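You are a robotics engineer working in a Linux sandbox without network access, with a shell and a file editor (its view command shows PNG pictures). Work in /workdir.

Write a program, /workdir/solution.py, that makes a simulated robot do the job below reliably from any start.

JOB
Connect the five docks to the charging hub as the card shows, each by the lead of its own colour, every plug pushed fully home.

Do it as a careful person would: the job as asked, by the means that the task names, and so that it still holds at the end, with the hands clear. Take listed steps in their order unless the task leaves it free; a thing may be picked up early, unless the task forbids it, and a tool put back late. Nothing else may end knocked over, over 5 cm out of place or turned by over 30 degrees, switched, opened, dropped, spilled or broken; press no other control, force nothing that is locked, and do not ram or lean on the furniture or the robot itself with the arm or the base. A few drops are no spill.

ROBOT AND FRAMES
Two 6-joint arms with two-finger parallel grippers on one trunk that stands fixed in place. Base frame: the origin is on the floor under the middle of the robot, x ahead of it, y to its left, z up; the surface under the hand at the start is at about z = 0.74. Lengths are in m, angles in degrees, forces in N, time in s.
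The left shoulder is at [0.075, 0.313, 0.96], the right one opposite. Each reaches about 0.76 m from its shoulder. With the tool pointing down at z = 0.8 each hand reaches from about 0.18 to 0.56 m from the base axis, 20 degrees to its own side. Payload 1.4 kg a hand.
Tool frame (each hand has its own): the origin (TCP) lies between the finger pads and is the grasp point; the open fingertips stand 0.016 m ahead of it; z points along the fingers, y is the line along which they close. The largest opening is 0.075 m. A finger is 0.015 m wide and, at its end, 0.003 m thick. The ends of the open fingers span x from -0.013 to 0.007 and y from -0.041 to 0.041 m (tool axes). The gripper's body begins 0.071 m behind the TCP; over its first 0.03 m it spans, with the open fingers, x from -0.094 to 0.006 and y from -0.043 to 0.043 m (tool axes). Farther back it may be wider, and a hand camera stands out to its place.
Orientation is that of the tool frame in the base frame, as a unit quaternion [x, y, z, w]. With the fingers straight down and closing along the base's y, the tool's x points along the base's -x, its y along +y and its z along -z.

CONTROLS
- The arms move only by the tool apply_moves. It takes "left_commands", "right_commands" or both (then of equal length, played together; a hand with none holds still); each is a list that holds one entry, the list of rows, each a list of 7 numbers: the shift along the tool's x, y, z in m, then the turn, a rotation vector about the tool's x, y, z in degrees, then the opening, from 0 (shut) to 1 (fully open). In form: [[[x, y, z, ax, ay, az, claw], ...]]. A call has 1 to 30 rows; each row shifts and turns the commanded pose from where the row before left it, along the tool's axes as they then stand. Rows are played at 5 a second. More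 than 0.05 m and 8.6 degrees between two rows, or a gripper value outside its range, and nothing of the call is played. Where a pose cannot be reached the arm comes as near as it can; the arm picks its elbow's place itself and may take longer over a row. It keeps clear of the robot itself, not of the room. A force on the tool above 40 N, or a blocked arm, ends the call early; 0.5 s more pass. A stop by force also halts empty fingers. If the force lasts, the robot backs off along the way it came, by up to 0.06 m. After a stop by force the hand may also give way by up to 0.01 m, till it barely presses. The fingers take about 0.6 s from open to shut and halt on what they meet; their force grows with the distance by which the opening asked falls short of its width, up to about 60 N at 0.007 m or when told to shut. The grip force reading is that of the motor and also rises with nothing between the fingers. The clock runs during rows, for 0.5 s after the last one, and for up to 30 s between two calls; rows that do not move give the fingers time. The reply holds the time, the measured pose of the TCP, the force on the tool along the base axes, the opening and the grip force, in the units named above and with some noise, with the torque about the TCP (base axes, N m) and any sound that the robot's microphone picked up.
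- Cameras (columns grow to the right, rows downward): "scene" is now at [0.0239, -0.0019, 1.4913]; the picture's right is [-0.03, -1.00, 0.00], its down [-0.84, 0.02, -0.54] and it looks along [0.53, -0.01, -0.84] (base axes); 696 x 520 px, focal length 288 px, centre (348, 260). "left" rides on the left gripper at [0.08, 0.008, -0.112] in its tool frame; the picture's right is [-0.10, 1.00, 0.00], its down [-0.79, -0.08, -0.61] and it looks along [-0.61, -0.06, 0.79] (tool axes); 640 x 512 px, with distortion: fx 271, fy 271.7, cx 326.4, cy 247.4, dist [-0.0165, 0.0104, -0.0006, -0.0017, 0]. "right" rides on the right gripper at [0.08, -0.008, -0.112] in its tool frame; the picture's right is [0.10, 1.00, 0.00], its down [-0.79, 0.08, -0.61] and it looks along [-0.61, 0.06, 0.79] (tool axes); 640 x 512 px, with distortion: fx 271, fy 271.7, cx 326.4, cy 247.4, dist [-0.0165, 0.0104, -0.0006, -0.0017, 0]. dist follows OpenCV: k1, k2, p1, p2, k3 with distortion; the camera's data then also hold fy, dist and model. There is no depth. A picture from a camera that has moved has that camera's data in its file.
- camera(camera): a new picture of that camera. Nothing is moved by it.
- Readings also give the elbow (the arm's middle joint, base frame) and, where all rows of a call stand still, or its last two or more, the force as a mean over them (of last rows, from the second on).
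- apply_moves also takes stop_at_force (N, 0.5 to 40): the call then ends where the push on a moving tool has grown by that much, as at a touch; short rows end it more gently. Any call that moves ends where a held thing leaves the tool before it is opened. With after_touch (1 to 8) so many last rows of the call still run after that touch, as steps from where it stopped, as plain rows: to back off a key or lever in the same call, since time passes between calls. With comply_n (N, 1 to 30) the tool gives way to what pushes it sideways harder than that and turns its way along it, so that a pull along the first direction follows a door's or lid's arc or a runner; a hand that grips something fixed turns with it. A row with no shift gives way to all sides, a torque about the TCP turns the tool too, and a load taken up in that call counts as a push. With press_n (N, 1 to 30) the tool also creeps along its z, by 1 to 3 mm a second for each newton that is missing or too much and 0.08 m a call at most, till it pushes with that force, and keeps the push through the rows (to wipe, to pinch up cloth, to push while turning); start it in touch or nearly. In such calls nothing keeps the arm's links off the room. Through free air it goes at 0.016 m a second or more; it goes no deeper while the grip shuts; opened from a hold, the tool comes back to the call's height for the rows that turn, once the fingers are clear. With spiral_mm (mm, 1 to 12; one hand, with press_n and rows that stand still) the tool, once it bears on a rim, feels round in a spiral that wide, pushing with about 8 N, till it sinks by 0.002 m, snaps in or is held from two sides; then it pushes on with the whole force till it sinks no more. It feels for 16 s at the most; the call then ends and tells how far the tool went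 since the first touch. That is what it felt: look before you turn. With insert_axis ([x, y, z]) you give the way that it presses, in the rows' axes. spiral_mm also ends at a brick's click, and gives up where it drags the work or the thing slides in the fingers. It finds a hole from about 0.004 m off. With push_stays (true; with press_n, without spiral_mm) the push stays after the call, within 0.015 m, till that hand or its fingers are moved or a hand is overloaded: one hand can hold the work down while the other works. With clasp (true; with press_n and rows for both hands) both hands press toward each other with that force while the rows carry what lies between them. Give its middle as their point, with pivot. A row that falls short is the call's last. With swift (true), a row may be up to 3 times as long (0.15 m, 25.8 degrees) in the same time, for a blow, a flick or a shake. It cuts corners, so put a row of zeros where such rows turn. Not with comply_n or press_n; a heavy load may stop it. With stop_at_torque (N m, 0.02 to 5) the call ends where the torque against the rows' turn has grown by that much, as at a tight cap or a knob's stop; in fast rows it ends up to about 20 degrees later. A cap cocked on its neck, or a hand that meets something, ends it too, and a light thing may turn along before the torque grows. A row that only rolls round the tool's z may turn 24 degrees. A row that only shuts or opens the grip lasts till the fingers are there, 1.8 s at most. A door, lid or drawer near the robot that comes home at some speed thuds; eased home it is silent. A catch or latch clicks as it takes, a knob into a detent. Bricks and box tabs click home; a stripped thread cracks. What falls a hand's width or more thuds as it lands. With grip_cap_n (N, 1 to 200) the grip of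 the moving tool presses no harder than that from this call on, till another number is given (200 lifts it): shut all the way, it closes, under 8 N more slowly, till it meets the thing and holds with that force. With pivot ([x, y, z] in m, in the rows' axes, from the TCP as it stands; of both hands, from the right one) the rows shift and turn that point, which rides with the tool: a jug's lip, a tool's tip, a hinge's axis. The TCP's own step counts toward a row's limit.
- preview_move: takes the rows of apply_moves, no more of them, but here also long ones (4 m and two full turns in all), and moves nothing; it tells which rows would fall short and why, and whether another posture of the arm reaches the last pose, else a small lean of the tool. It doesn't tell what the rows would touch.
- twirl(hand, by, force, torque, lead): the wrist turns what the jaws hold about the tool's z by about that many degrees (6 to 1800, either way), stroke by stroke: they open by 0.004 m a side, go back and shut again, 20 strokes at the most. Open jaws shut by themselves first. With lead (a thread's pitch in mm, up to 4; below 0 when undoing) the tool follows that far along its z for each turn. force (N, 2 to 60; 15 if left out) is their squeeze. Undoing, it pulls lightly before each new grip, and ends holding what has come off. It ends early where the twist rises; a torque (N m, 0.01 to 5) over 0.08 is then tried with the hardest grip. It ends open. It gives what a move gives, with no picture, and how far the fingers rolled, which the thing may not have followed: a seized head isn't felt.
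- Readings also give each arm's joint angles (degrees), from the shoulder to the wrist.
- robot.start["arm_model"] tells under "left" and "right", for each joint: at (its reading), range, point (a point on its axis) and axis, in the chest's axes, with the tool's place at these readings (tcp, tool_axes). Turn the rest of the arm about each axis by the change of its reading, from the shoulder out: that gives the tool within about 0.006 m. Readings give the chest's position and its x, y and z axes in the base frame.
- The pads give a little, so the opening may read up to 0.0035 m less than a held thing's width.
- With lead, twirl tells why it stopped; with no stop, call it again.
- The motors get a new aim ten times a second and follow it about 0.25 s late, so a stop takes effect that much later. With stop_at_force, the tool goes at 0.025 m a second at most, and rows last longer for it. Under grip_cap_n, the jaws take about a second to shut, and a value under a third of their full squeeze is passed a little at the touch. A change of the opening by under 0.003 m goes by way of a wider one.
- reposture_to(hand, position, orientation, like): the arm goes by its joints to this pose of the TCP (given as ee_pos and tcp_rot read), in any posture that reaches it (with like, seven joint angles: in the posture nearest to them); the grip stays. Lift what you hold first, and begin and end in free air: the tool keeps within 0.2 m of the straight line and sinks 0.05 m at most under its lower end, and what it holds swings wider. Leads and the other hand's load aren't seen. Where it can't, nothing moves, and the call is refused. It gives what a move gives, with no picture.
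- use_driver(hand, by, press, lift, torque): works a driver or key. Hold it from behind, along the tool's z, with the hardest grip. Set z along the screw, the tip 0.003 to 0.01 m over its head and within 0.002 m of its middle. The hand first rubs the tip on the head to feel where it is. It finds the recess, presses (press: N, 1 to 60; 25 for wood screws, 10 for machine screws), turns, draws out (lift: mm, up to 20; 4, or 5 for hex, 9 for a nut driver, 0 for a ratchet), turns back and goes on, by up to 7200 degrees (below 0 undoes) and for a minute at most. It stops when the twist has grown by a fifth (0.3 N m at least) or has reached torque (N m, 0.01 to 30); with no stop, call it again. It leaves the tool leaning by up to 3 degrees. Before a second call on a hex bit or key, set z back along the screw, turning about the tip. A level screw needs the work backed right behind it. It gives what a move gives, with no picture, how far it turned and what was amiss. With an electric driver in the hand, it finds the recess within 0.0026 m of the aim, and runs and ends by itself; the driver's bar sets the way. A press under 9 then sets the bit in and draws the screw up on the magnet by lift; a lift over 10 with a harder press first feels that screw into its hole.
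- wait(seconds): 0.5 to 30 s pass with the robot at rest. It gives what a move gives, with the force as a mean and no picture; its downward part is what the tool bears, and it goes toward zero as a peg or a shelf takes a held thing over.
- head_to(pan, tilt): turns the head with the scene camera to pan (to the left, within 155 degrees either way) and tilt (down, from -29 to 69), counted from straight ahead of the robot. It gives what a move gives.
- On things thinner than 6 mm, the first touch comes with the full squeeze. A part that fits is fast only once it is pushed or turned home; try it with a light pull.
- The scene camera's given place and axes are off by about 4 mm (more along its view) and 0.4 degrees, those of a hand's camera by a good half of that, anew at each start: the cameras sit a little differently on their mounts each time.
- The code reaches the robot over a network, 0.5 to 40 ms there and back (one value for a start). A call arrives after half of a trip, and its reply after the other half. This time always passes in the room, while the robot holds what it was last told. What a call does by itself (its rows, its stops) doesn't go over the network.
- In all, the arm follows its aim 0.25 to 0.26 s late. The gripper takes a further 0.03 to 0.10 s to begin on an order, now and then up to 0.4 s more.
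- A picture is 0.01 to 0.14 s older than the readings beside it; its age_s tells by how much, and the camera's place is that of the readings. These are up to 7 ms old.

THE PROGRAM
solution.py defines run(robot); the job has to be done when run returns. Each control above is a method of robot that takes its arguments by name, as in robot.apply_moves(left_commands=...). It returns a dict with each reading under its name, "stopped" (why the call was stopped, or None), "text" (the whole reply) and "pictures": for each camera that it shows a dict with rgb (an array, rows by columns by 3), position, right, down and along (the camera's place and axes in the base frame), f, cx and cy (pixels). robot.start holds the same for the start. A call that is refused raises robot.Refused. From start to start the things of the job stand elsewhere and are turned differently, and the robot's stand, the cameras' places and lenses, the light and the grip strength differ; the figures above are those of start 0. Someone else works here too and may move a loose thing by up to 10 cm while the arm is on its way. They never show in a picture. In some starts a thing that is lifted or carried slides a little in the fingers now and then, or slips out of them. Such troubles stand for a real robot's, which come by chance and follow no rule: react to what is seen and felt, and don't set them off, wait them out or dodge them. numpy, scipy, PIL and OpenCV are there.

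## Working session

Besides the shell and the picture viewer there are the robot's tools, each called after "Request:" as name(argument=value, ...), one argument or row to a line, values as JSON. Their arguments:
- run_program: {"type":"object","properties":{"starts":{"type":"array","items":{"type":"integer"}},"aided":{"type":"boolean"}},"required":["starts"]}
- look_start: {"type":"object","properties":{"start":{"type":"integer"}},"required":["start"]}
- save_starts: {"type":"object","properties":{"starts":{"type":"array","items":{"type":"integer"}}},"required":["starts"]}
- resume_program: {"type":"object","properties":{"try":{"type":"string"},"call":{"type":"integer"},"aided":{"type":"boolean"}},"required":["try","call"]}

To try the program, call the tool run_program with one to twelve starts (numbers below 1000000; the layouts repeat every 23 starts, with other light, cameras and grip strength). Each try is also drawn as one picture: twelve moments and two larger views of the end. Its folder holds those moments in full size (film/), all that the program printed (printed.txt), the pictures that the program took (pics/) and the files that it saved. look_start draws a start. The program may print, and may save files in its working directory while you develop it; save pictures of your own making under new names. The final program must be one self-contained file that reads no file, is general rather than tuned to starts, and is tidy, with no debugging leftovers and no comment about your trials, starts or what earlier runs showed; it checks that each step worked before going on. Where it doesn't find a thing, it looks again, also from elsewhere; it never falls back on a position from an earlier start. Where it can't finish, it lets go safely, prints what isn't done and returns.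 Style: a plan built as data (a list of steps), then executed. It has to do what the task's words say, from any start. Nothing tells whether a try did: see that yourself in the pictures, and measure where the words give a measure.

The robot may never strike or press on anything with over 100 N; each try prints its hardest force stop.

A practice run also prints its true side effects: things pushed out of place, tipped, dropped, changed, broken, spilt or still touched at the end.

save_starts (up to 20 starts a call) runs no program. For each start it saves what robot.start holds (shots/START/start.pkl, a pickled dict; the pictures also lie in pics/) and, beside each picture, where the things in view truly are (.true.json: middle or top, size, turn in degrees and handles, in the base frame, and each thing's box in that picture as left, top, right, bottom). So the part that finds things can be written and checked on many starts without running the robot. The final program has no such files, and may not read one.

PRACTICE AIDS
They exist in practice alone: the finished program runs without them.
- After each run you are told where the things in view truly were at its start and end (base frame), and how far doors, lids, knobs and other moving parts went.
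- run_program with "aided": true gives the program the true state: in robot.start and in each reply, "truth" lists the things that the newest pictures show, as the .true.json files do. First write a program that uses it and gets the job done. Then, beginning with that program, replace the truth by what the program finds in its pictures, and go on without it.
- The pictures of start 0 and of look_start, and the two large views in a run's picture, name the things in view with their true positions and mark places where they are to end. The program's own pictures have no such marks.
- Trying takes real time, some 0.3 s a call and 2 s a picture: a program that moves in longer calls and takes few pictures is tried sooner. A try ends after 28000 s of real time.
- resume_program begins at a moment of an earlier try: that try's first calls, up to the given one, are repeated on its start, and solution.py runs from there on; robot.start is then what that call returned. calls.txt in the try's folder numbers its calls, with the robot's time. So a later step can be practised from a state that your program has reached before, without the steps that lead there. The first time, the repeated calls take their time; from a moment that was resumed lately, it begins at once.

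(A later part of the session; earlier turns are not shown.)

```bash
cd /workdir; cat src/e_job.py
```

```text
# ---------------------------------------------------------------- the job

# From where each hand looks over the table: its place and tilt, and the middle of what it sees well.
LOOKOUTS = [("left", (-0.11, 0.37, 0.17), 0, (-0.1, 0.37)), ("left", (0.04, 0.47, 0.16), 22, (0.13, 0.42)),
            ("left", (-0.11, 0.14, 0.17), 0, (-0.1, 0.14)), ("right", (-0.11, -0.3, 0.17), 0, (-0.1, -0.3)),
            ("right", (0.04, -0.4, 0.16), 22, (0.13, -0.35)), ("right", (-0.11, -0.07, 0.17), 0, (-0.1, -0.07))]
# Sideways and upward offsets for successive tries at a socket.
NUDGES = np.array([(0, 0.0012), (0, 0.0025), (0, 0), (-0.0015, 0.0012), (0.0015, 0.0012)])
# The course of a push: the depth that the tongue's tip is aimed at, and the share of the force.
PUSH = np.array([(0.001, 0), (0.004, 0), (0.007, 0), (0.01, 0), (0.01, 0.08), (0.01, 0.2), (0.01, 0.4), (0.01, 0.7),
                 (0.01, 1), (0.01, 1), (0.01, 1), (0.009, 0.6), (0.008, 0.25), (0.006, 0)])
# The opening that holds a cable without crushing it.
PINCH = 0.0019
# How a plug may have moved in the fingers: the first guess along it and upward, the doubt of those two
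# and of its pitch, and by how much that guess has to fit better than the others.
SLIDES = [(0, 0, 0.003, 0.0007, 0.04, 0), (-0.005, 0, 0.003, 0.0007, 0.04, 0.02), (0.005, 0, 0.003, 0.0007, 0.04, 0.02),
          (0, 0, 0.003, 0.003, 0.12, 0.12), (0, -0.004, 0.003, 0.003, 0.12, 0.12)]


class Job:
    def __init__(self, robot):
        self.rig = Rig(robot)
        self.table = self.ports = None
        self.planners = {}
        self.inspected = 0

    def carry_out(self, plan):
        """Run the steps in their order, each up to its number of tries. True if all of them worked."""
        return all([self.attempt(*step) for step in plan])

    def attempt(self, tries, action, *arguments):
        for _ in range(tries):
            try:
                if action(*arguments) is not False:
                    return True
            except Setback as setback:
                print(f"{action.__name__} {' '.join(map(str, arguments))}: {setback}")
                self.let_go()
        return False

    def socket(self, colour, kind):
        return Pose([0, PORT_Y[self.ports[colour]] if kind == "hub" else DOCK_Y[colour], SOCKET_Z])

    def missing(self):
        return [(colour, kind) for colour in COLOURS for kind in PLUG_SIZE
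                if not self.table or (colour, kind) not in self.table.seated]

    def use(self, arm):
        """Clear the other arm away."""
        if self.rig.active not in (None, arm):
            self.rig.active.park()
        self.rig.active = arm
        return arm

    def park(self, side):
        self.rig.arms[side].park()
        if self.rig.active is self.rig.arms[side]:
            self.rig.active = None

    # Getting to know the scene

    def find_scene(self):
        for pan, tilt in ((0, 58), (-10, 50), (10, 64), (0, 45)):
            self.rig.call("head_to", pan=pan, tilt=tilt)
            view = View(self.rig.call("camera", camera="scene")["pictures"]["scene"])
            station = find_station(view)
            if station:
                view.camera = station.inv() * view.camera
                card = Card(view)
                if card.match > 0.45:
                    card.read(view)
                    self.rig.calibration = Calibration(station)
                    self.rig.table = self.table = Table(card)
                    return
        raise Setback("the charging station and its card were not found")

    def calibrate(self, side):
        arm, mount = self.use(self.rig.arms[side]), None
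        for y in (0.06, 0.12, 0.0, 0.18):
            arm.travel(Pose([-0.12, 0.02 + arm.sign * y, 0.05], hand_axes(0, np.radians(20))), opening=0.075)
            if not mount:
                mount = fit_fingertips(View(self.rig.call("camera", camera=side)["pictures"][side]), arm.mount)
                arm.mount = mount or arm.mount
            if arm.look().fixed and mount:
                return
        raise Setback("the hand's camera could not be calibrated")

    def look_over(self, number):
        side, place, tilt, _ = LOOKOUTS[number]
        arm = self.use(self.rig.arms[side])
        arm.travel(Pose(place, hand_axes(0, np.radians(tilt))), opening=0)
        view = arm.look()
        self.table.take_in(view, {colour for colour, _ in self.missing()})
        if not self.table.card.ports():
            self.table.card.read(view)
        LOG("seen", number, self.table.show())

    def read_card(self):
        card = self.table.card
        for y in (0.0, 0.08, -0.08, 0.16):
            if card.ports():
                break
            arm = self.use(self.rig.arms["right" if card.place[1] + y < 0.15 else "left"])
            arm.travel(Pose([-0.08, card.place[1] + y - 0.03, 0.2], hand_axes(0, np.radians(25))), opening=0)
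            card.read(arm.look())
        self.ports = card.ports()
        if not self.ports:
            raise Setback("the card could not be read")

    def rank(self, colour):
        """Leads on the left come first, and on each side those that no other lead lies in the way of."""
        places = [plug.pose.p for plug in self.table.plugs[colour]] or [np.array([1, DOCK_Y[colour]])]
        return places[0][1] < 0, min(place[0] + 0.5 * abs(place[1]) for place in places)

    # Getting hold of a plug

    def connect(self, colour, kind):
        """Take the plug and bring it to its socket, or at least nearer. True once it is seated."""
        if (colour, kind) not in self.table.seated:
            planner = self.planners.setdefault((colour, kind), Planner(self.rig, colour, kind, self.socket(colour, kind)))
            hold = self.approach(planner)
            LOG("HOLD", colour, kind, hold.purpose, hold.arm.side, "cost %.1f" % hold.cost, hold.pose.p, "tilt %.0f" % np.degrees(np.arccos(-hold.pose.R[2, 2])), "heading %.0f" % np.degrees(np.arctan2(-hold.pose.R[0, 1], hold.pose.R[1, 1])), hold.end and hold.end.p)
            planner.failed.append(hold.pose)
            {"insert": self.insert, "shift": self.shift, "drag": self.drag}[hold.purpose](hold, planner)
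            planner.failed.pop()
        return (colour, kind) in self.table.seated

    def search(self, colour, kind):
        """Look for the plug from one place after another, beginning near where it is thought to be."""
        side, near = self.rig.active and self.rig.active.side, self.table.last_seen[colour, kind][:2]
        for number in np.argsort([np.linalg.norm(out[3] - near) + 0.1 * (out[0] != side) for out in LOOKOUTS]):
            self.look_over(number)
            if self.table.plug(colour, kind):
                return

    def approach(self, planner):
        """Hover over the best grip, looking and choosing anew until the choice stands."""
        colour, kind = planner.colour, planner.kind
        hold, searched = planner.choose() if self.table.plug(colour, kind) else NO_HOLD, False
        for turn in range(6):
            if not (hold.purpose or searched):
                self.search(colour, kind)
                hold, searched = planner.choose(), True
            if not hold.purpose:
                break
            arm, hover, plug = self.use(hold.arm), hold.pose.shifted(HOVER), self.table.plug(colour, kind)
            arm.travel(hover, opening=hold.opening, lift=0.07)
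            self.table.take_in(arm.look(), [colour])
            LOG("hover", hold.purpose, self.table.show(colour), (arm.pose().p - hover.p) * 1000)
            if plug and not self.table.plug(colour, kind):
                self.table.last_seen[colour, kind] = plug.pose.p
                hold, searched = NO_HOLD, False
                continue
            hold = planner.choose(0.3 + 0.6 * turn)
            if hold.arm is arm and np.linalg.norm(hover.twist_to(hold.pose.shifted(HOVER)) * Chain.SCALE) < 0.035:
                return hold
        raise Setback("no grip on it was found")

    def pick_up(self, hold, planner):
        """Close the fingers on the plug and lift it off the table."""
        arm, plug = hold.arm, self.table.plug(planner.colour, planner.kind)
        arm.touch_down(hold.pose, hold.opening)
        arm.close()
        tool = arm.pose()
        height = tool(REAR_CORNER)[2]
        LOG("took", "gap %.1f" % (arm.gap * 1000), (tool.p - hold.pose.p) * 1000, "height %.1f" % (height * 1000), "plug z %.1f" % (plug.pose.p[2] * 1000))
        self.table.forget(plug.colour)
        if arm.gap < 0.008:
            raise Setback("the fingers missed it")
        side = tool.R[:, 1] * np.sign(tool.R[:, 1] @ np.cross(UP, plug.pose.R[:, 0]))
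        ahead = unit(np.cross(side, UP))
        place = np.r_[plug.pose.p[:2], plug.size[2] / 2 + (height if height < 0.0025 else 0)]
        arm.held = plug.placed(tool.inv() * Pose(place, np.c_[ahead, side, np.cross(ahead, side)]))
        arm.held.pose.p[1] = 0
        arm.go(hold.pose.shifted(0.02 * UP))

    def check_hold(self, arm):
        """Look where the plug sits in the fingers."""
        plug = arm.held
        if not plug.fills(arm.gap):
            raise Setback(f"the fingers are {arm.gap * 1000:.1f} mm apart, which is not its width")
        view = arm.look()
        guess, ignore, fits = view.tool * plug.pose, dock_mask(view, plug.colour), []
        for along, up, doubt_along, doubt_up, doubt_pitch, handicap in SLIDES:
            modes = np.diag([doubt_along, 0.0006, doubt_up, 0.015, doubt_pitch, 0.015]) @ np.kron(np.eye(2), guess.R.T)
            fits.append(plug.placed(guess * Pose([along, 0, up])).refined(view, modes.T @ modes, (6, 3, 2), ignore, 0.0004))
            fits[-1].fit -= handicap
        seen = max(fits, key=lambda fitted: fitted.fit)
        front, rear = seen.pose.local(view.tool(np.array([FRONT_CORNER, REAR_CORNER])))
        LOG("held", fits.index(seen), "fit %.2f" % seen.fit, (guess.local(seen.pose.p) * 1000).round(1), np.degrees(rotvec(guess.R.T @ seen.pose.R)).round(1), "front %.1f" % (front[0] * 1000), "rear z %.1f" % (rear[2] * 1000), "| free %.2f" % (fits[3].fit + 0.12), (guess.local(fits[3].pose.p) * 1000).round(1))
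        if seen.fit < 0.3:
            raise Setback("it is not seen in the fingers")
        plug.pose = view.tool.inv() * seen.pose
        if not (-0.004 < front[0] < 0.0125 and rear[2] < 0.003):
            raise Setback("it sits badly in the fingers")

    # Plugging in

    def at_socket(self, plug, depth, sideways=0.0, up=0.0):
        """The pose of the hand that holds the plug with the tongue's tip that deep in its socket."""
        offset = [depth - plug.tongue - plug.size[0] / 2, sideways, up]
        return self.socket(plug.colour, plug.kind).shifted(offset) * plug.pose.inv()

    def insert(self, hold, planner):
        self.pick_up(hold, planner)
        arm, plug = hold.arm, hold.arm.held
        for _, kind in [key for key in self.missing() if key[0] == plug.colour]:
            if Plug(plug.colour, kind, plug.pose).fills(arm.gap):
                plug.kind = kind
        self.check_hold(arm)
        # The plug leads the way, so that its cable trails straight behind it, and turns only near the socket.
        port = self.socket(plug.colour, plug.kind).p[1]
        across = hold.pose.p[1] - port
        via = Pose([-0.085, port + 0.1 * np.sign(across), 0.047], about(2, -0.87 * np.sign(across))) * plug.pose.inv()
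        vias = [via] if abs(across) > 0.15 and arm.ease(via[None], arm.gap)[0] > 0 else []
        # There it waits where the camera sees it against the hub or the table, not against its own colour.
        sight = unit(plug.pose.local(arm.mount.p))
        waiting = (-0.035, 0, 0.018) if plug.kind == "hub" else (-0.07, 0, min(0.018, -0.09 * sight[2] / sight[0] - SOCKET_Z))
        self.table.last_seen[plug.colour, plug.kind] = (hold.pose.p + [-0.1, port, 0]) / 2
        arm.travel(*vias, self.at_socket(plug, *waiting), step=0.025, lift=0.06)
        for nudge in NUDGES:
            self.check_hold(arm)
            self.line_up(arm, nudge)
            if self.push(arm, nudge):
                return self.leave(arm)
            arm.go(self.at_socket(plug, -0.012, *nudge), self.at_socket(plug, *waiting))
        raise Setback("it did not go into its socket")

    def line_up(self, arm, nudge):
        """Bring the tongue right before its socket."""
        arm.go(self.at_socket(arm.held, -0.016, *nudge))
        arm.look()
        arm.close_in(self.at_socket(arm.held, -0.006, *nudge), np.array([-0.01, 0, 0]), 0.0012)

    def push(self, arm, nudge=(0, 0)):
        """Put the tongue in and push, harder each time as long as it stays there. True if the plug snaps home."""
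        plug, snaps = arm.held, self.rig.snaps
        mouth, way = self.at_socket(plug, 0, *nudge), self.rig.calibration.base.R[0]
        for force in (15, 20, 25):
            depths = np.maximum(PUSH[:, 0], (arm.pose().p - mouth.p)[0])
            q = arm.solve(mouth.shifted(vectors(depths, 0, 0)))[0]
            tool, jac, _ = arm.chain.forward(q[-1])
            torques = np.r_[way, np.cross(tool.R @ plug.pose.p, way)] @ jac
            arm.follow(q, torques=force * PUSH[:, 1:] * torques, free=False)
            tip = arm.pose().p - mouth.p
            LOG("   push", force, (tip * 1000).round(1), "tongue %.1f" % (plug.tongue * 1000))
            if self.rig.snaps > snaps or tip[0] < max(plug.tongue - 0.0085, -0.001) or np.linalg.norm(tip[1:]) > 0.005:
                break
        return self.rig.snaps > snaps

    def leave(self, arm):
        """Let go of a seated plug."""
        plug = arm.held
        self.table.seated[plug.colour, plug.kind] = plug.placed(self.socket(plug.colour, plug.kind).shifted([-plug.size[0] / 2, 0, 0]))
        LOG("SEATED", plug.colour, plug.kind)
        arm.open(plug.size[1] + 0.008)
        arm.go(arm.pose().shifted([-0.006, 0, 0.025]), step=0.01)

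    # Moving a plug that cannot be taken straight to its socket

    def shift(self, hold, planner):
        self.pick_up(hold, planner)
        arm, plug, end = hold.arm, hold.arm.held, hold.end
        self.table.last_seen[plug.colour, plug.kind] = (hold.pose.p + end.p) / 2
        arm.travel(end.shifted(HOVER), step=0.025, lift=0.06)
        arm.go(end, free=False)
        lying = arm.pose() * plug.pose
        self.table.plugs[plug.colour] = [plug.placed(Pose([*lying.p[:2], plug.size[2] / 2], about(2, lying.yaw)))]
        self.release(arm, hold.opening)

    def drag(self, hold, planner):
        arm, end = hold.arm, hold.end
        arm.touch_down(hold.pose, hold.opening)
        arm.close(PINCH)
        LOG("pinched", "gap %.2f grip %.1f" % (arm.gap * 1000, arm.reading("grasp_force")), (arm.pose().p - hold.pose.p) * 1000)
        if arm.gap < PINCH + 0.0002:
            raise Setback("the fingers missed the cable")
        self.table.forget(planner.colour)
        self.table.last_seen[planner.colour, planner.kind] = (hold.pose.p + 3 * end.p) / 4
        arm.travel(end.shifted(0.015 * UP), step=0.02, lift=0.04)
        arm.go(end, free=False)
        LOG("dragged", "gap %.2f grip %.1f" % (arm.gap * 1000, arm.reading("grasp_force")))
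        self.release(arm, hold.opening)

    @staticmethod
    def release(arm, opening):
        arm.open(opening)
        arm.go(arm.pose().shifted(HOVER), free=False)

    def let_go(self):
        """Lay down whatever the hand holds, clear of the station, and lift the hand."""
        arm = self.rig.active
        if arm is None:
            return
        tool = arm.pose()
        if arm.held:
            self.table.last_seen[arm.held.colour, arm.held.kind] = tool.p
        if arm.held and arm.gap > 0.008 and tool.p[2] > 0.028:
            back = min(-0.1 - tool.p[0], 0) if -0.27 < tool.p[1] < 0.35 else 0
            lowest = min(tool(REAR_CORNER)[2], tool(arm.held.corners())[:, 2].min())
            arm.go(tool.shifted([back, 0, 0]), tool.shifted([back, 0, 0.002 - lowest]), free=False)
        if arm.held or arm.pose().p[2] < 0.05:
            self.release(arm, max(arm.opening, arm.gap + 0.01))
        arm.regain_aim()

    # Making sure

    def best_arm(self, socket):
        """The arm and the tilt that suit a socket best."""
        costs = [(cost, side, tilt) for side, arm in self.rig.arms.items()
                 for cost, tilt in zip(socket_cost(arm, socket) + tilt_cost(TILTS) + 0.5 * (arm is not self.rig.active), TILTS)]
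        _, side, tilt = min(costs)
        return self.use(self.rig.arms[side]), tilt

    def some_came_out(self):
        return self.rig.snaps - self.rig.pops < len(self.table.seated)

    def check_sounds(self):
        if self.some_came_out():
            self.inspect()

    def inspect(self):
        """Look for empty sockets; if that does not explain what was heard, try one plug after another."""
        if self.inspected == self.rig.snaps + self.rig.pops:
            return
        for y in sorted((-0.182, 0, 0.222), key=lambda y: y * (-self.rig.active.sign if self.rig.active else 1)):
            arm, _ = self.best_arm(Pose([0, y, SOCKET_Z]))
            arm.travel(Pose([-0.04, y, 0.1], hand_axes(0, np.radians(20))), opening=0)
            view = arm.look()
            for place in station_marks(view, view.camera, 2)[:, :3]:
                for key in list(self.table.seated):
                    if np.allclose(place, self.socket(*key).p):
                        LOG("EMPTY", key)
                        self.unseat(*key)
        for plug in reversed(list(self.table.seated.values())):
            if self.some_came_out():
                self.press_home(plug)
        self.rig.pops = self.rig.snaps - len(self.table.seated)
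        self.inspected = self.rig.snaps + self.rig.pops

    def unseat(self, colour, kind):
        self.table.last_seen[colour, kind] = self.table.seated.pop((colour, kind)).pose.p - [0.06, 0, 0]

    def press_home(self, plug):
        arm, tilt = self.best_arm(self.socket(plug.colour, plug.kind))
        pose = grip_pose(plug.pose.p, 0.0, tilt, 0.0, SOCKET_Z - 0.005)
        arm.travel(pose.shifted(HOVER), opening=plug.size[1] + 0.008)
        arm.look()
        arm.go(pose.shifted(0.018 * UP), pose, free=False)
        arm.close()
        LOG("PRESS", plug.colour, plug.kind, "gap %.1f" % (arm.gap * 1000))
        if plug.fills(arm.gap):
            arm.held = plug.placed(arm.pose().inv() * plug.pose)
            self.push(arm)
            self.leave(arm)
        else:
            self.unseat(plug.colour, plug.kind)
            self.release(arm, plug.size[1] + 0.008)


def run(robot):
    job = Job(robot)
    # A step is the number of tries it gets, an action and its arguments.
    finding = [(1, job.park, "left"), (1, job.park, "right"), (2, job.find_scene)]
    survey = [(2, job.calibrate, "right"), (2, job.look_over, 4), (2, job.look_over, 3),
              (2, job.calibrate, "left"), (2, job.look_over, 1), (2, job.look_over, 0), (2, job.read_card)]
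    ending = [(3, job.park, "left"), (3, job.park, "right")]
    if job.carry_out(finding) and job.carry_out(survey):
        wiring = [step for colour in sorted(COLOURS, key=job.rank) for kind in ("hub", "dock")
                  for step in ((6, job.connect, colour, kind), (2, job.check_sounds))]
        job.carry_out((wiring + [(2, job.inspect)]) * 3)
    job.carry_out(ending)
    print("Not connected:", ", ".join(f"the {colour} {kind} plug" for colour, kind in job.missing()) or "nothing")
```

```bash
cd /workdir; cat src/a_geom.py src/b_view.py
```

```text
from collections import namedtuple
from itertools import permutations

import numpy as np
import cv2
from scipy.sparse.csgraph import dijkstra
from scipy.spatial.transform import Rotation

TABLE_Z = 0.74
UP = np.array([0.0, 0.0, 1.0])

# Hue, its half-width and the saturation of each colour.
COLOURS = {"blue": (216, 18, 0.66), "red": (0, 12, 0.68), "yellow": (45, 11, 0.74),
           "orange": (23, 9, 0.76), "green": (125, 28, 0.47)}

# The charging station in its own frame: the origin is at the foot of the hub's front face,
# x leads into the sockets, y to the left.
DOCK_Y = {"blue": 0.302, "red": 0.222, "yellow": 0.142, "orange": -0.142, "green": -0.222}
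PORT_Y = {1: 0.064, 2: 0.032, 3: 0.0, 4: -0.032, 5: -0.064}
DOCK_SIZE = np.array([0.109, 0.0653, 0.0454])
HUB_SIZE = np.array([0.08, 0.18, 0.056])
DOCK_ROUNDING = 0.0032
SOCKET_Z = 0.0293
DIGIT_Z = 0.0453
DOCK_SOCKET = {"blue": "flat", "red": "flat", "yellow": "round", "orange": "flat", "green": "round"}
TABLE = (np.array([-0.2, -0.55]), np.array([0.5, 0.635]))
WALL_Y = 0.69

# Length, width and height of the plugs' bodies, and how far their metal tongues stand out.
PLUG_SIZE = {"hub": np.array([0.0274, 0.0176, 0.0116]), "dock": np.array([0.0274, 0.0136, 0.0116])}
PLUG_ROUNDING = 0.0015
LEAD_LENGTH = 0.55
TONGUE = {"wide": 0.0095, "flat": 0.0065, "round": 0.0105}

# Strokes (mm) of the printed digits and of the sockets' rims.
DIGITS = {
    1: [[(-4.3, 3.4), (-0.3, 5.8), (0, 5.8), (0, -5.2)], [(-4.3, -5.4), (3.5, -5.4)]],
    2: [[(-4.1, 3), (-3.1, 5), (-0.4, 5.8), (2.2, 5), (3.1, 2.8), (1.9, 0.7), (-3.1, -3), (-4.3, -5.5), (3.6, -5.5)]],
    3: [[(-4.3, 3.5), (-3, 5.3), (-0.5, 5.8), (2, 5.2), (3, 3.2), (1.7, 1), (-1.1, 0.3), (2, -0.3), (3.4, -2.7),
         (2.2, -5), (-0.5, -5.7), (-3.1, -5), (-4.5, -3.2)]],
    4: [[(2.1, -5.5), (2.1, 5.7), (1.2, 5.7), (-4.4, -3), (4.6, -3)]],
    5: [[(3.1, 5.7), (-3.4, 5.7), (-3.9, 0.2), (-2.2, 1.2), (0.1, 1.5), (2.5, 0.5), (3.5, -2), (2.5, -4.7),
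         (-0.2, -5.7), (-2.9, -5), (-4.2, -3.3)]],
}
RIMS = {
    "wide": [[(-7, -3.2), (7, -3.2), (7, 3.2), (-7, 3.2), (-7, -3.2)]],
    "flat": [[(-5.2, -2.3), (5.2, -2.3), (5.2, 2.3), (-5.2, 2.3), (-5.2, -2.3)]],
    "round": [[(3.8 * np.cos(a), 3.8 * np.sin(a)) for a in np.linspace(0, 2 * np.pi, 33)]],
}

JOINTS = [0, 1, 3, 4, 5, 6]


# ---------------------------------------------------------------- geometry

def unit(v):
    return v / (np.linalg.norm(v, axis=-1, keepdims=True) + 1e-12)


def apply(matrix, vectors):
    vectors = np.asarray(vectors, float)
    return vectors @ matrix.T if matrix.ndim == 2 else (matrix @ vectors[..., None])[..., 0]


def rot(vector):
    """The matrix of a rotation vector, or of many."""
    vector = np.asarray(vector, float)
    return Rotation.from_rotvec(vector.reshape(-1, 3)).as_matrix().reshape(vector.shape + (3,))


def about(axis, angle):
    return rot(np.multiply.outer(angle, np.eye(3)[axis]))


def rotvec(matrix):
    return Rotation.from_matrix(matrix.reshape(-1, 3, 3)).as_rotvec().reshape(matrix.shape[:-1])


def wrap(angle):
    return (angle + np.pi) % (2 * np.pi) - np.pi


def combinations(*choices):
    """One flat array for each argument, together running through all combinations."""
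    return [grid.ravel() for grid in np.meshgrid(*choices, indexing="ij")]


def vectors(x, y, z):
    return np.stack(np.broadcast_arrays(x, y, z), -1).astype(float)


class Pose:
    """A place p and axes R (as columns), or many of them."""

    def __init__(self, p=(0, 0, 0), R=None):
        self.p = np.array(p, float)
        self.R = np.eye(3) if R is None else R

    def __mul__(self, other):
        return Pose(self(other.p), self.R @ other.R)

    def __call__(self, points):
        return apply(self.R, points) + self.p

    def __getitem__(self, index):
        return Pose(self.p[index], self.R[index])

    def inv(self):
        back = np.swapaxes(self.R, -1, -2)
        return Pose(-apply(back, self.p), back)

    def local(self, points):
        return apply(np.swapaxes(self.R, -1, -2), np.asarray(points) - self.p)

    def shifted(self, step):
        place = self.p + step
        return Pose(place, np.broadcast_to(self.R, place.shape + (3,)))

    def moved(self, twist):
        """Shifted by twist[:3] and turned about its own origin by twist[3:], along the outer axes."""
        return Pose(self.p + twist[..., :3], rot(twist[..., 3:]) @ self.R)

    def twist_to(self, other):
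        turn = rotvec(other.R @ np.swapaxes(self.R, -1, -2))
        return np.concatenate(np.broadcast_arrays(other.p - self.p, turn), -1)

    @property
    def yaw(self):
        return np.arctan2(self.R[..., 1, 0], self.R[..., 0, 0])


def hand_axes(heading, tilt):
    """Tool axes with the fingers down, leaning by tilt so that they point toward the heading."""
    return about(2, heading) @ about(1, -tilt) @ np.diag([-1.0, 1.0, -1.0])


def behind_box(eye, points, low, high):
    """Which points does the axis-parallel box hide from the eye?"""
    d = points - eye
    d = np.where(np.abs(d) < 1e-9, 1e-9, d)
    t1, t2 = (low - eye) / d, (high - eye) / d
    enter, leave = np.minimum(t1, t2).max(-1), np.maximum(t1, t2).min(-1)
    return (enter < leave) & (enter < 1) & (leave > 0)


def box_outline(size, rounding, eye, spacing):
    """Points, outward normals and tangents along the outline of a rounded box, in its own frame."""
    half = np.asarray(size) / 2 - rounding
    points, normals, tangents = [], [], []
    for a in range(3):
        b, c = (a + 1) % 3, (a + 2) % 3
        for sb, sc in ((-1, -1), (-1, 1), (1, -1), (1, 1)):
            mid, normal = np.zeros(3), np.zeros(3)
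            mid[b], mid[c] = sb * half[b], sc * half[c]
            normal[b], normal[c] = mid[c] - eye[c], eye[b] - mid[b]
            normal = unit(normal) * np.sign(normal[b] * sb + normal[c] * sc)
            if normal[b] * sb < 0 or normal[c] * sc < 0:
                continue
            n = max(2, int(2 * half[a] / spacing))
            along = ((np.arange(n) + 0.5) / n * 2 - 1) * half[a]
            points.append(mid + rounding * normal + along[:, None] * np.eye(3)[a])
            normals.append(np.tile(normal, (n, 1)))
            tangents.append(np.tile(np.eye(3)[a], (n, 1)))
    if not points:
        return np.zeros((3, 0, 3))
    return np.vstack(points), np.vstack(normals), np.vstack(tangents)


def robust_fit(residuals, x, prior, noise, rounds=4):
    """Minimise outlier-proof pixel residuals plus x' prior x. Returns x and what the data tell of it."""
    info = np.zeros((len(x), len(x)))
    for _ in range(rounds):
        r = residuals(x)
        jac = np.array([(residuals(x + 1e-6 * e) - r) / 1e-6 for e in np.eye(len(x))]).T
        weight = 1 / (1 + (r / noise) ** 2) / (2 * noise) ** 2
        info = jac.T @ (jac * weight[:, None])
        x = x - np.linalg.solve(info + prior, jac.T @ (weight * r) + prior @ x)
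    return x, info


class Chain:
    """Kinematics of one arm in the robot's base frame: a yaw, three pitches, a swing and a roll.

    Works on one set of joint angles or on many."""

    SCALE = np.array([1, 1, 1, 0.2, 0.2, 0.2])
    SQUARE = np.radians([0, 0, 90, 0, 90, 0])

    def __init__(self, model, chest):
        self.limits = np.radians(model["range"])[JOINTS]
        self.limits[2, 0] = np.radians(20)
        self.at = np.radians(model["at"])[JOINTS]
        self.points = chest(np.array(model["point"])[JOINTS])
        self.axes = unit(np.array(model["axis"])[JOINTS] @ chest.R.T)
        self.tool = chest * Pose(model["tcp"], Rotation.from_matrix(np.array(model["tool_axes"]).T).as_matrix())
        # In the square posture all axes are those of the base, and the whole arm lies in one plane.
        tool, jac, self.points = self.forward(self.SQUARE)
        self.points[:, 1] = tool.p[1]
        self.at, self.axes, self.tool = self.SQUARE, np.round(jac[3:].T), Pose(tool.p, np.round(tool.R))
        self.wrist = np.r_[self.points[4, :2], self.points[5, 2]]

    def forward(self, q):
        """The tool's pose, its Jacobian and the places of the joints."""
        turns = rot((q - self.at)[..., None] * self.axes)
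        link, points, axes = Pose(), [], []
        for i, (point, axis) in enumerate(zip(self.points, self.axes)):
            turn = turns[..., i, :, :]
            link = link * Pose(point - apply(turn, point), turn)
            points.append(link(point))
            axes.append(apply(link.R, axis))
        tool, points, axes = link * self.tool, np.stack(points, -2), np.stack(axes, -2)
        jac = np.concatenate([np.cross(axes, tool.p[..., None, :] - points), axes], -1)
        return tool, np.swapaxes(jac, -1, -2), points

    def inverse(self, goal):
        """Joint angles for the goal, and how far they stay from their limits (below zero: out of reach)."""
        wrist = goal(self.tool.local(self.wrist)) - self.points[0]
        yaw = np.arctan2(wrist[..., 1], wrist[..., 0])
        turn = about(2, -yaw) @ goal.R @ self.tool.R.T
        pitch = np.arctan2(-turn[..., 2, 0], turn[..., 0, 0])
        swing, roll = np.arcsin(np.clip(turn[..., 1, 0], -1, 1)), np.arctan2(-turn[..., 1, 2], turn[..., 1, 1])
        # In the arm's plane, as complex numbers.
        foot, upper, fore, hand = np.diff(np.vstack([self.points[:4], self.wrist]), axis=0) @ [1, 0, -1j]
        span = np.hypot(wrist[..., 0], wrist[..., 1]) - 1j * wrist[..., 2] - foot - hand * np.exp(1j * pitch)
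        cosine = (abs(span) ** 2 - abs(upper) ** 2 - abs(fore) ** 2) / (2 * abs(upper * fore))
        elbow = np.arccos(np.clip(cosine, -1, 1)) - np.angle(fore / upper)
        shoulder = np.angle(span / (upper + fore * np.exp(1j * elbow)))
        turns = np.stack([yaw, shoulder, elbow, wrap(pitch - shoulder - elbow), swing, roll], -1)
        q = self.at + turns * self.axes.sum(1)
        return np.clip(q, *self.limits.T), np.minimum(q - self.limits[:, 0], self.limits[:, 1] - q).min(-1)

# ---------------------------------------------------------------- pictures

def sample(image, uv):
    """The image's values at pixel places of any shape; zero outside it."""
    flat = np.asarray(uv, np.float32).reshape(-1, 2)
    padded = np.vstack([flat, np.zeros((256 - len(flat) % 256, 2), np.float32)]).reshape(-1, 256, 2)
    values = cv2.remap(image, padded, None, cv2.INTER_LINEAR).reshape((-1,) + image.shape[2:])
    return values[:len(flat)].reshape(np.shape(uv)[:-1] + image.shape[2:])


def disc(radius):
    return cv2.getStructuringElement(cv2.MORPH_ELLIPSE, (2 * int(radius) + 1,) * 2)


def draw_strokes(strokes, width, half, pitch):
    """Strokes (mm) as an image of 2 * half mm a side with pixels of pitch mm."""
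    fine = 4
    count = [int(round(h / pitch)) for h in half]
    image = np.zeros(((2 * count[1] + 1) * fine, (2 * count[0] + 1) * fine), np.uint8)
    for stroke in strokes:
        line = (np.array(stroke) * [1, -1] / pitch + count) * fine + (fine - 1) / 2
        cv2.polylines(image, [np.round(line * 16).astype(np.int32)], False, 255,
                      int(round(width / pitch * fine)), cv2.LINE_AA, 4)
    return cv2.resize(image.astype(np.float32), None, fx=1 / fine, fy=1 / fine, interpolation=cv2.INTER_AREA)


def best_match(patch, template):
    """Score and sub-pixel offset (from the patch's middle) of the template's best place."""
    scores = cv2.matchTemplate(patch, template, cv2.TM_CCOEFF_NORMED)
    j, i = np.unravel_index(scores.argmax(), scores.shape)
    if not (0 < j < scores.shape[0] - 1 and 0 < i < scores.shape[1] - 1):
        return 0.0, np.zeros(2)
    peaks = [0.5 * (a - c) / (a - 2 * b + c - 1e-9) for a, b, c in (scores[j, i - 1:i + 2], scores[j - 1:j + 2, i])]
    return scores[j, i], np.array([i, j]) + peaks - (np.array(scores.shape[::-1]) - 1) / 2


class View:
    """One picture, white-balanced, with its camera."""

    def __init__(self, picture):
        axes = np.array([picture["right"], picture["down"], picture["along"]]).T
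        self.camera = Pose(picture["position"], Rotation.from_matrix(axes).as_matrix())
        self.lens = np.array([[picture["f"], 0, picture["cx"]], [0, picture.get("fy", picture["f"]), picture["cy"]],
                              [0, 0, 1.0]])
        self.dist = np.array(picture.get("dist", np.zeros(5)), float)
        image = picture["rgb"].astype(np.float32)
        pixels = image[::4, ::4].reshape(-1, 3)
        high, low = pixels.max(1), pixels.min(1)
        grey = pixels[(high > 80) & (high < 245) & (high - low < 0.22 * high)]
        if len(grey) > 200:
            image /= np.median(grey / grey.mean(1, keepdims=True), axis=0)
        self.image = image
        self.hsv = cv2.cvtColor(image / 255, cv2.COLOR_RGB2HSV)
        self.size = np.array(image.shape[1::-1])
        self.blocked = np.zeros(image.shape[:2], np.uint8)
        self.maps = {}

    def colour(self, name):
        """How surely each pixel has this colour, from 0 to 1."""
        if name not in self.maps:
            hue, width, saturation = COLOURS[name]
            off = np.abs((self.hsv[..., 0] - hue + 180) % 360 - 180)
            self.maps[name] = (np.clip((1.25 * width - off) / (0.5 * width), 0, 1)
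                               * np.clip((self.hsv[..., 1] / saturation - 0.3) / 0.5, 0, 1)
                               * np.clip((self.hsv[..., 2] - 0.06) / 0.08, 0, 1))
        return self.maps[name]

    def project(self, points, camera=None):
        c = (camera or self.camera).local(points)
        depth = np.maximum(c[..., 2], 1e-4)
        x, y = np.clip(c[..., 0] / depth, -20, 20), np.clip(c[..., 1] / depth, -20, 20)
        r2 = np.minimum(x * x + y * y, 4)
        k1, k2, p1, p2, k3 = self.dist
        gain = 1 + r2 * (k1 + r2 * (k2 + r2 * k3))
        u = x * gain + 2 * p1 * x * y + p2 * (r2 + 2 * x * x)
        v = y * gain + p1 * (r2 + 2 * y * y) + 2 * p2 * x * y
        return np.stack([self.lens[0, 0] * u + self.lens[0, 2], self.lens[1, 1] * v + self.lens[1, 2]], -1)

    def rays(self, uv, camera=None):
        uv = np.asarray(uv, float)
        xy = cv2.undistortPoints(uv.reshape(-1, 1, 2), self.lens, self.dist).reshape(-1, 2)
        return (np.c_[xy, np.ones(len(xy))] @ (camera or self.camera).R.T).reshape(uv.shape[:-1] + (3,))

    def on_level(self, uv, z):
        rays = self.rays(uv)
        return self.camera.p + rays * ((z - self.camera.p[2]) / np.minimum(rays[..., 2], -1e-3))[..., None]

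    def shows(self, uv, margin=5):
        return (uv > margin).all(-1) & (uv < self.size - 1 - margin).all(-1) & (sample(self.blocked, uv) == 0)

    def pixel_size(self, point):
        return np.linalg.norm(point - self.camera.p) / self.lens[0, 0]

    def edge_normals(self, points, normals, tangents, camera=None):
        """Pixel places of outline points and the outward direction there."""
        uv = self.project(points, camera)
        along = unit(self.project(points + 1e-4 * tangents, camera) - uv)
        out = self.project(points + 1e-4 * normals, camera) - uv
        return uv, unit(out - along * (out * along).sum(-1, keepdims=True))

    def find_edges(self, inside, uv, normals, reach):
        """Where, within reach along the normals, the map 'inside' ends, and how clearly."""
        t = np.arange(-reach - 4, reach + 4.01, 0.5)
        across = np.array([-1, 0, 1])[:, None] * (normals[:, ::-1] * [1, -1])[:, None, None]
        spots = uv[:, None, None] + t[:, None, None] * normals[:, None, None] + across
        member, colour = sample(inside, spots).mean(2), sample(self.image, spots).mean(2)
        k = np.arange(8, len(t) - 8)
        inner, outer = k[:, None] - np.arange(2, 7), k[:, None] + np.arange(2, 7)
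        step = member[:, inner].mean(2) - member[:, outer].mean(2) + 0.25 * (member[:, k - 1] - member[:, k + 1])
        best = np.argmax(step - 0.25 * (t[k] / reach) ** 2, 1)
        row = np.arange(len(uv))
        col = row[:, None]
        contrast = colour[col, inner[best]].mean(1) - colour[col, outer[best]].mean(1)
        profile = np.einsum("nmc,nc->nm", colour, contrast)
        slope = np.zeros_like(profile)
        slope[:, 1:-1] = profile[:, :-2] - profile[:, 2:]
        window = k[best][:, None] + np.arange(-3, 4)
        peak = window[row, np.argmax(slope[col, window], 1)]
        weight = np.maximum(slope[col, peak[:, None] + np.arange(-2, 3)] - 0.4 * slope[row, peak][:, None], 0)
        offset = t[peak] + 0.5 * (weight @ np.arange(-2, 3)) / (weight.sum(1) + 1e-9)
        return uv + offset[:, None] * normals, step[row, best]


def gripper_parts(gap):
    """Corners of the gripper's body and of its two fingers, in the tool's frame."""
    body = [(x, y, z) for x in (-0.094, 0.007) for y in (-0.043, 0.043) for z in (-0.064, -0.10)]
    finger = np.array([(0.007, 0, 0.016), (0.007, 0.003, 0.016), (-0.013, 0, 0.016), (-0.013, 0.003, 0.016),
                       (0.007, 0.009, -0.008), (0.007, 0.025, -0.06), (-0.06, 0.025, -0.06), (0.007, 0.002, -0.07),
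                       (-0.06, 0.002, -0.07)]) + [0, gap / 2, 0]
    return [np.array(body), finger, finger * [1, -1, 1]]


def gripper_mask(view, mount, gap, margin):
    mask = np.zeros(view.image.shape[:2], np.uint8)
    for part in gripper_parts(gap):
        cv2.fillConvexPoly(mask, cv2.convexHull(np.round(view.project(part, mount)).astype(np.int32)), 1)
    return cv2.dilate(mask, disc(margin))


# ---------------------------------------------------------------- the charging station

def station_boxes():
    boxes = {name: (np.array([0, y - DOCK_SIZE[1] / 2, 0]), DOCK_SIZE * [1, 0.5, 1] + [0, y, 0])
             for name, y in DOCK_Y.items()}
    boxes["hub"] = (HUB_SIZE * [0, -0.5, 0], HUB_SIZE * [1, 0.5, 1])
    return boxes


MARK_PITCH = 0.3
MARKS = ([(np.array([0, y, DIGIT_Z]), draw_strokes(DIGITS[n], 2.2, (6.5, 8), MARK_PITCH)) for n, y in PORT_Y.items()]
         + [(np.array([0, y, SOCKET_Z]), draw_strokes(RIMS["wide"], 0.8, (8.4, 5), MARK_PITCH))
            for y in PORT_Y.values()]
         + [(np.array([0, y, SOCKET_Z]), draw_strokes(RIMS[DOCK_SOCKET[name]], 0.8, (6.6, 5.4), MARK_PITCH))
            for name, y in DOCK_Y.items()])


def station_edges(view, camera, reach):
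    """Outline points of the docks with the pixel places found for them; the camera is in the station's frame."""
    boxes, found = station_boxes(), [np.zeros((0, 7))]
    for name in DOCK_Y:
        middle = sum(boxes[name]) / 2
        spacing = max(0.004, 2.5 * np.linalg.norm(camera.p - middle) / view.lens[0, 0])
        points, normals, tangents = box_outline(DOCK_SIZE, DOCK_ROUNDING, camera.p - middle, spacing)
        keep = (points[:, 0] < 0.005) | (points[:, 2] < 0.015)
        points = points + middle
        uv, out = view.edge_normals(points, normals, tangents, camera)
        keep &= view.shows(uv)
        for other, (low, high) in boxes.items():
            if other != name:
                keep &= ~behind_box(camera.p, points, low - 0.001, high + 0.001)
        if keep.any():
            seen, clear = view.find_edges(view.colour(name), uv[keep], out[keep], reach)
            found.append(np.c_[points[keep], seen, out[keep]][clear > 0.5])
    return np.vstack(found)


def station_marks(view, camera, reach):
    """The same for the digits and sockets: two rows for each, one along u and one along v."""
    pale, found = view.image.min(2), [np.zeros((0, 7))]
    for place, template in MARKS:
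        uv = view.project(place, camera)
        sight = place - camera.p
        pixel = np.linalg.norm(sight) / view.lens[0, 0] * 1000 / MARK_PITCH
        if not ((uv > 8).all() and (uv < view.size - 9).all()) or unit(sight)[0] < 0.35 or pixel > 5:
            continue
        half = np.array(template.shape) // 2 + int(min(reach * pixel, 30)) + 2
        down, right = np.mgrid[-half[0]:half[0] + 1, -half[1]:half[1] + 1] * MARK_PITCH / 1000
        patch = sample(pale, view.project(place - np.stack([0 * down, right, down], -1), camera))
        score, offset = best_match(patch, cv2.GaussianBlur(template, (0, 0), 0.7 * pixel))
        if score > 0.66:
            seen = view.project(place - np.r_[0, offset] * MARK_PITCH / 1000, camera)
            found.append(np.array([np.r_[place, seen, 2, 0], np.r_[place, seen, 0, 2]]))
    return np.vstack(found)


def fit_station(view, camera_of, x, prior, reaches):
    """Refine x so that camera_of(x), the camera in the station's frame, explains the picture.

    Returns x, what the picture tells of it, and the number of features that agree."""
    info, agree = np.zeros((len(x), len(x))), 0
    for reach in reaches:
        camera = camera_of(x)
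        found = np.vstack([station_edges(view, camera, reach), station_marks(view, camera, reach)])
        if len(found) < 12:
            return x, 0 * info, 0

        def residuals(y):
            return ((view.project(found[:, :3], camera_of(y)) - found[:, 3:5]) * found[:, 5:]).sum(1)

        x, info = robust_fit(residuals, x, prior, max(0.4, reach / 5))
        agree = int((np.abs(residuals(x)) < 0.8).sum())
    return x, info, agree


def dock_overlap(view, cameras, shifts):
    """For each camera (in the station's frame) and pixel shift: how well the docks cover their colours."""
    side = np.linspace(-0.028, 0.028, 5)
    inner = [(0, y, z) for y in side for z in (0.005, 0.017, 0.04)] + [(0.02, y, 0.045) for y in side]
    outer = [(-0.006, y, 0) for y in side] + [(0, y, z) for y in (-0.037, 0.037) for z in (0.005, 0.018, 0.03)]
    weights = np.r_[np.ones(len(inner)), -np.ones(len(outer))]
    scores = np.zeros((len(cameras), len(shifts)))
    for name, y in DOCK_Y.items():
        evidence = cv2.GaussianBlur((view.colour(name) - 0.3) * (view.blocked == 0), (0, 0), 1.2)
        points = np.array(inner + outer) + [0, y, 0]
        for score, camera in zip(scores, cameras):
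            score += sample(evidence, view.project(points, camera) + shifts[:, None]) @ weights
    return scores


def find_station(view):
    """The station's pose from a picture of the whole table, or None."""
    x, y = np.meshgrid(np.arange(0.3, 0.7, 0.008), np.arange(-0.35, 0.25, 0.008))
    places = np.stack([x.ravel(), y.ravel(), np.full(x.size, TABLE_Z)], -1)
    probes = np.array([(0, -0.022, 0.012), (0, 0.022, 0.012), (0.004, -0.025, 0.045), (0.004, 0.025, 0.045),
                       (0.045, -0.026, 0.045), (0.045, 0.026, 0.045), (-0.014, -0.02, 0), (-0.014, 0.02, 0)])
    weights = np.array([1, 1, 1, 1, 1, 1, -1, -1])
    evidence = {name: cv2.GaussianBlur(view.colour(name), (0, 0), 1.0) for name in DOCK_Y}
    best, station = 0.0, None
    for yaw in np.radians(np.arange(-24, 25, 3)):
        turn = Pose(R=rot(yaw * UP))
        scores = sum(sample(evidence[name], view.project(places[:, None] + turn(probes + [0, y, 0]))) @ weights
                     for name, y in DOCK_Y.items())
        if scores.max() > best:
            best, station = scores.max(), Pose(places[scores.argmax()], turn.R)
    if best < 16:
        return None

    def placed(x):
        return station.moved(np.r_[x[:2], 0, 0, 0, x[2]])

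    x, _, agree = fit_station(view, lambda x: placed(x).inv() * view.camera, np.zeros(3),
                              np.diag(1 / np.array([0.03, 0.03, 0.1]) ** 2), (4, 3, 2))
    return placed(x) if agree > 30 else None


def fit_fingertips(view, mount):
    """The camera's pose on the gripper, from the outline of the open fingertips; None if they aren't clear."""
    rim = ([(0.0407 + 0.18 * (0.015 - z), z, 1, 0.18) for z in np.arange(-0.008, 0.0141, 0.002)]
           + [(0.0371 - 0.3 * (0.014 - z), z, -1, 0.3) for z in np.arange(0.007, 0.0141, 0.001)]
           + [(y, 0.016, 0, 1) for y in (0.0392, 0.0395, 0.0398)])
    rim = np.vstack([np.array(rim) * [side, 1, side, 1] for side in (-1, 1)])
    points = np.c_[np.full(len(rim), 0.007), rim[:, :2]]
    normals = np.c_[np.zeros(len(rim)), rim[:, 2:]]
    tangents = np.cross(normals, [1, 0, 0])
    bright = view.hsv[..., 2]
    ground = np.median(sample(bright, view.project([(0.007, y, 0.03) for y in np.arange(-0.05, 0.05, 0.005)], mount)))
    dark = np.clip((0.8 - bright / ground) / 0.3, 0, 1).astype(np.float32)
    shifts = np.stack(np.meshgrid(*[np.arange(-0.009, 0.0091, 0.001)] * 2, np.arange(-0.009, 0.0091, 0.003)), -1)
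    shifts = shifts.reshape(-1, 1, 3) @ mount.R.T
    cover = (sample(dark, view.project(points - 0.001 * normals - shifts, mount))
             - sample(dark, view.project(points + 0.001 * normals - shifts, mount))).sum(1)
    x, miss = shifts[cover.argmax(), 0], np.ones(1)
    for reach in (3, 2, 2):
        uv, out = view.edge_normals(points, normals, tangents, mount.shifted(x))
        seen, clear = view.find_edges(dark, uv, out, reach)
        keep = clear > 0.4

        def residuals(y):
            return ((view.project(points, mount.shifted(y)) - seen) * out).sum(1)[keep]

        x, _ = robust_fit(residuals, x, np.eye(3) / 0.005 ** 2, 0.5)
        miss = np.abs(residuals(x))
    return mount.shifted(x) if (miss < 0.8).sum() > 0.7 * len(points) else None
```

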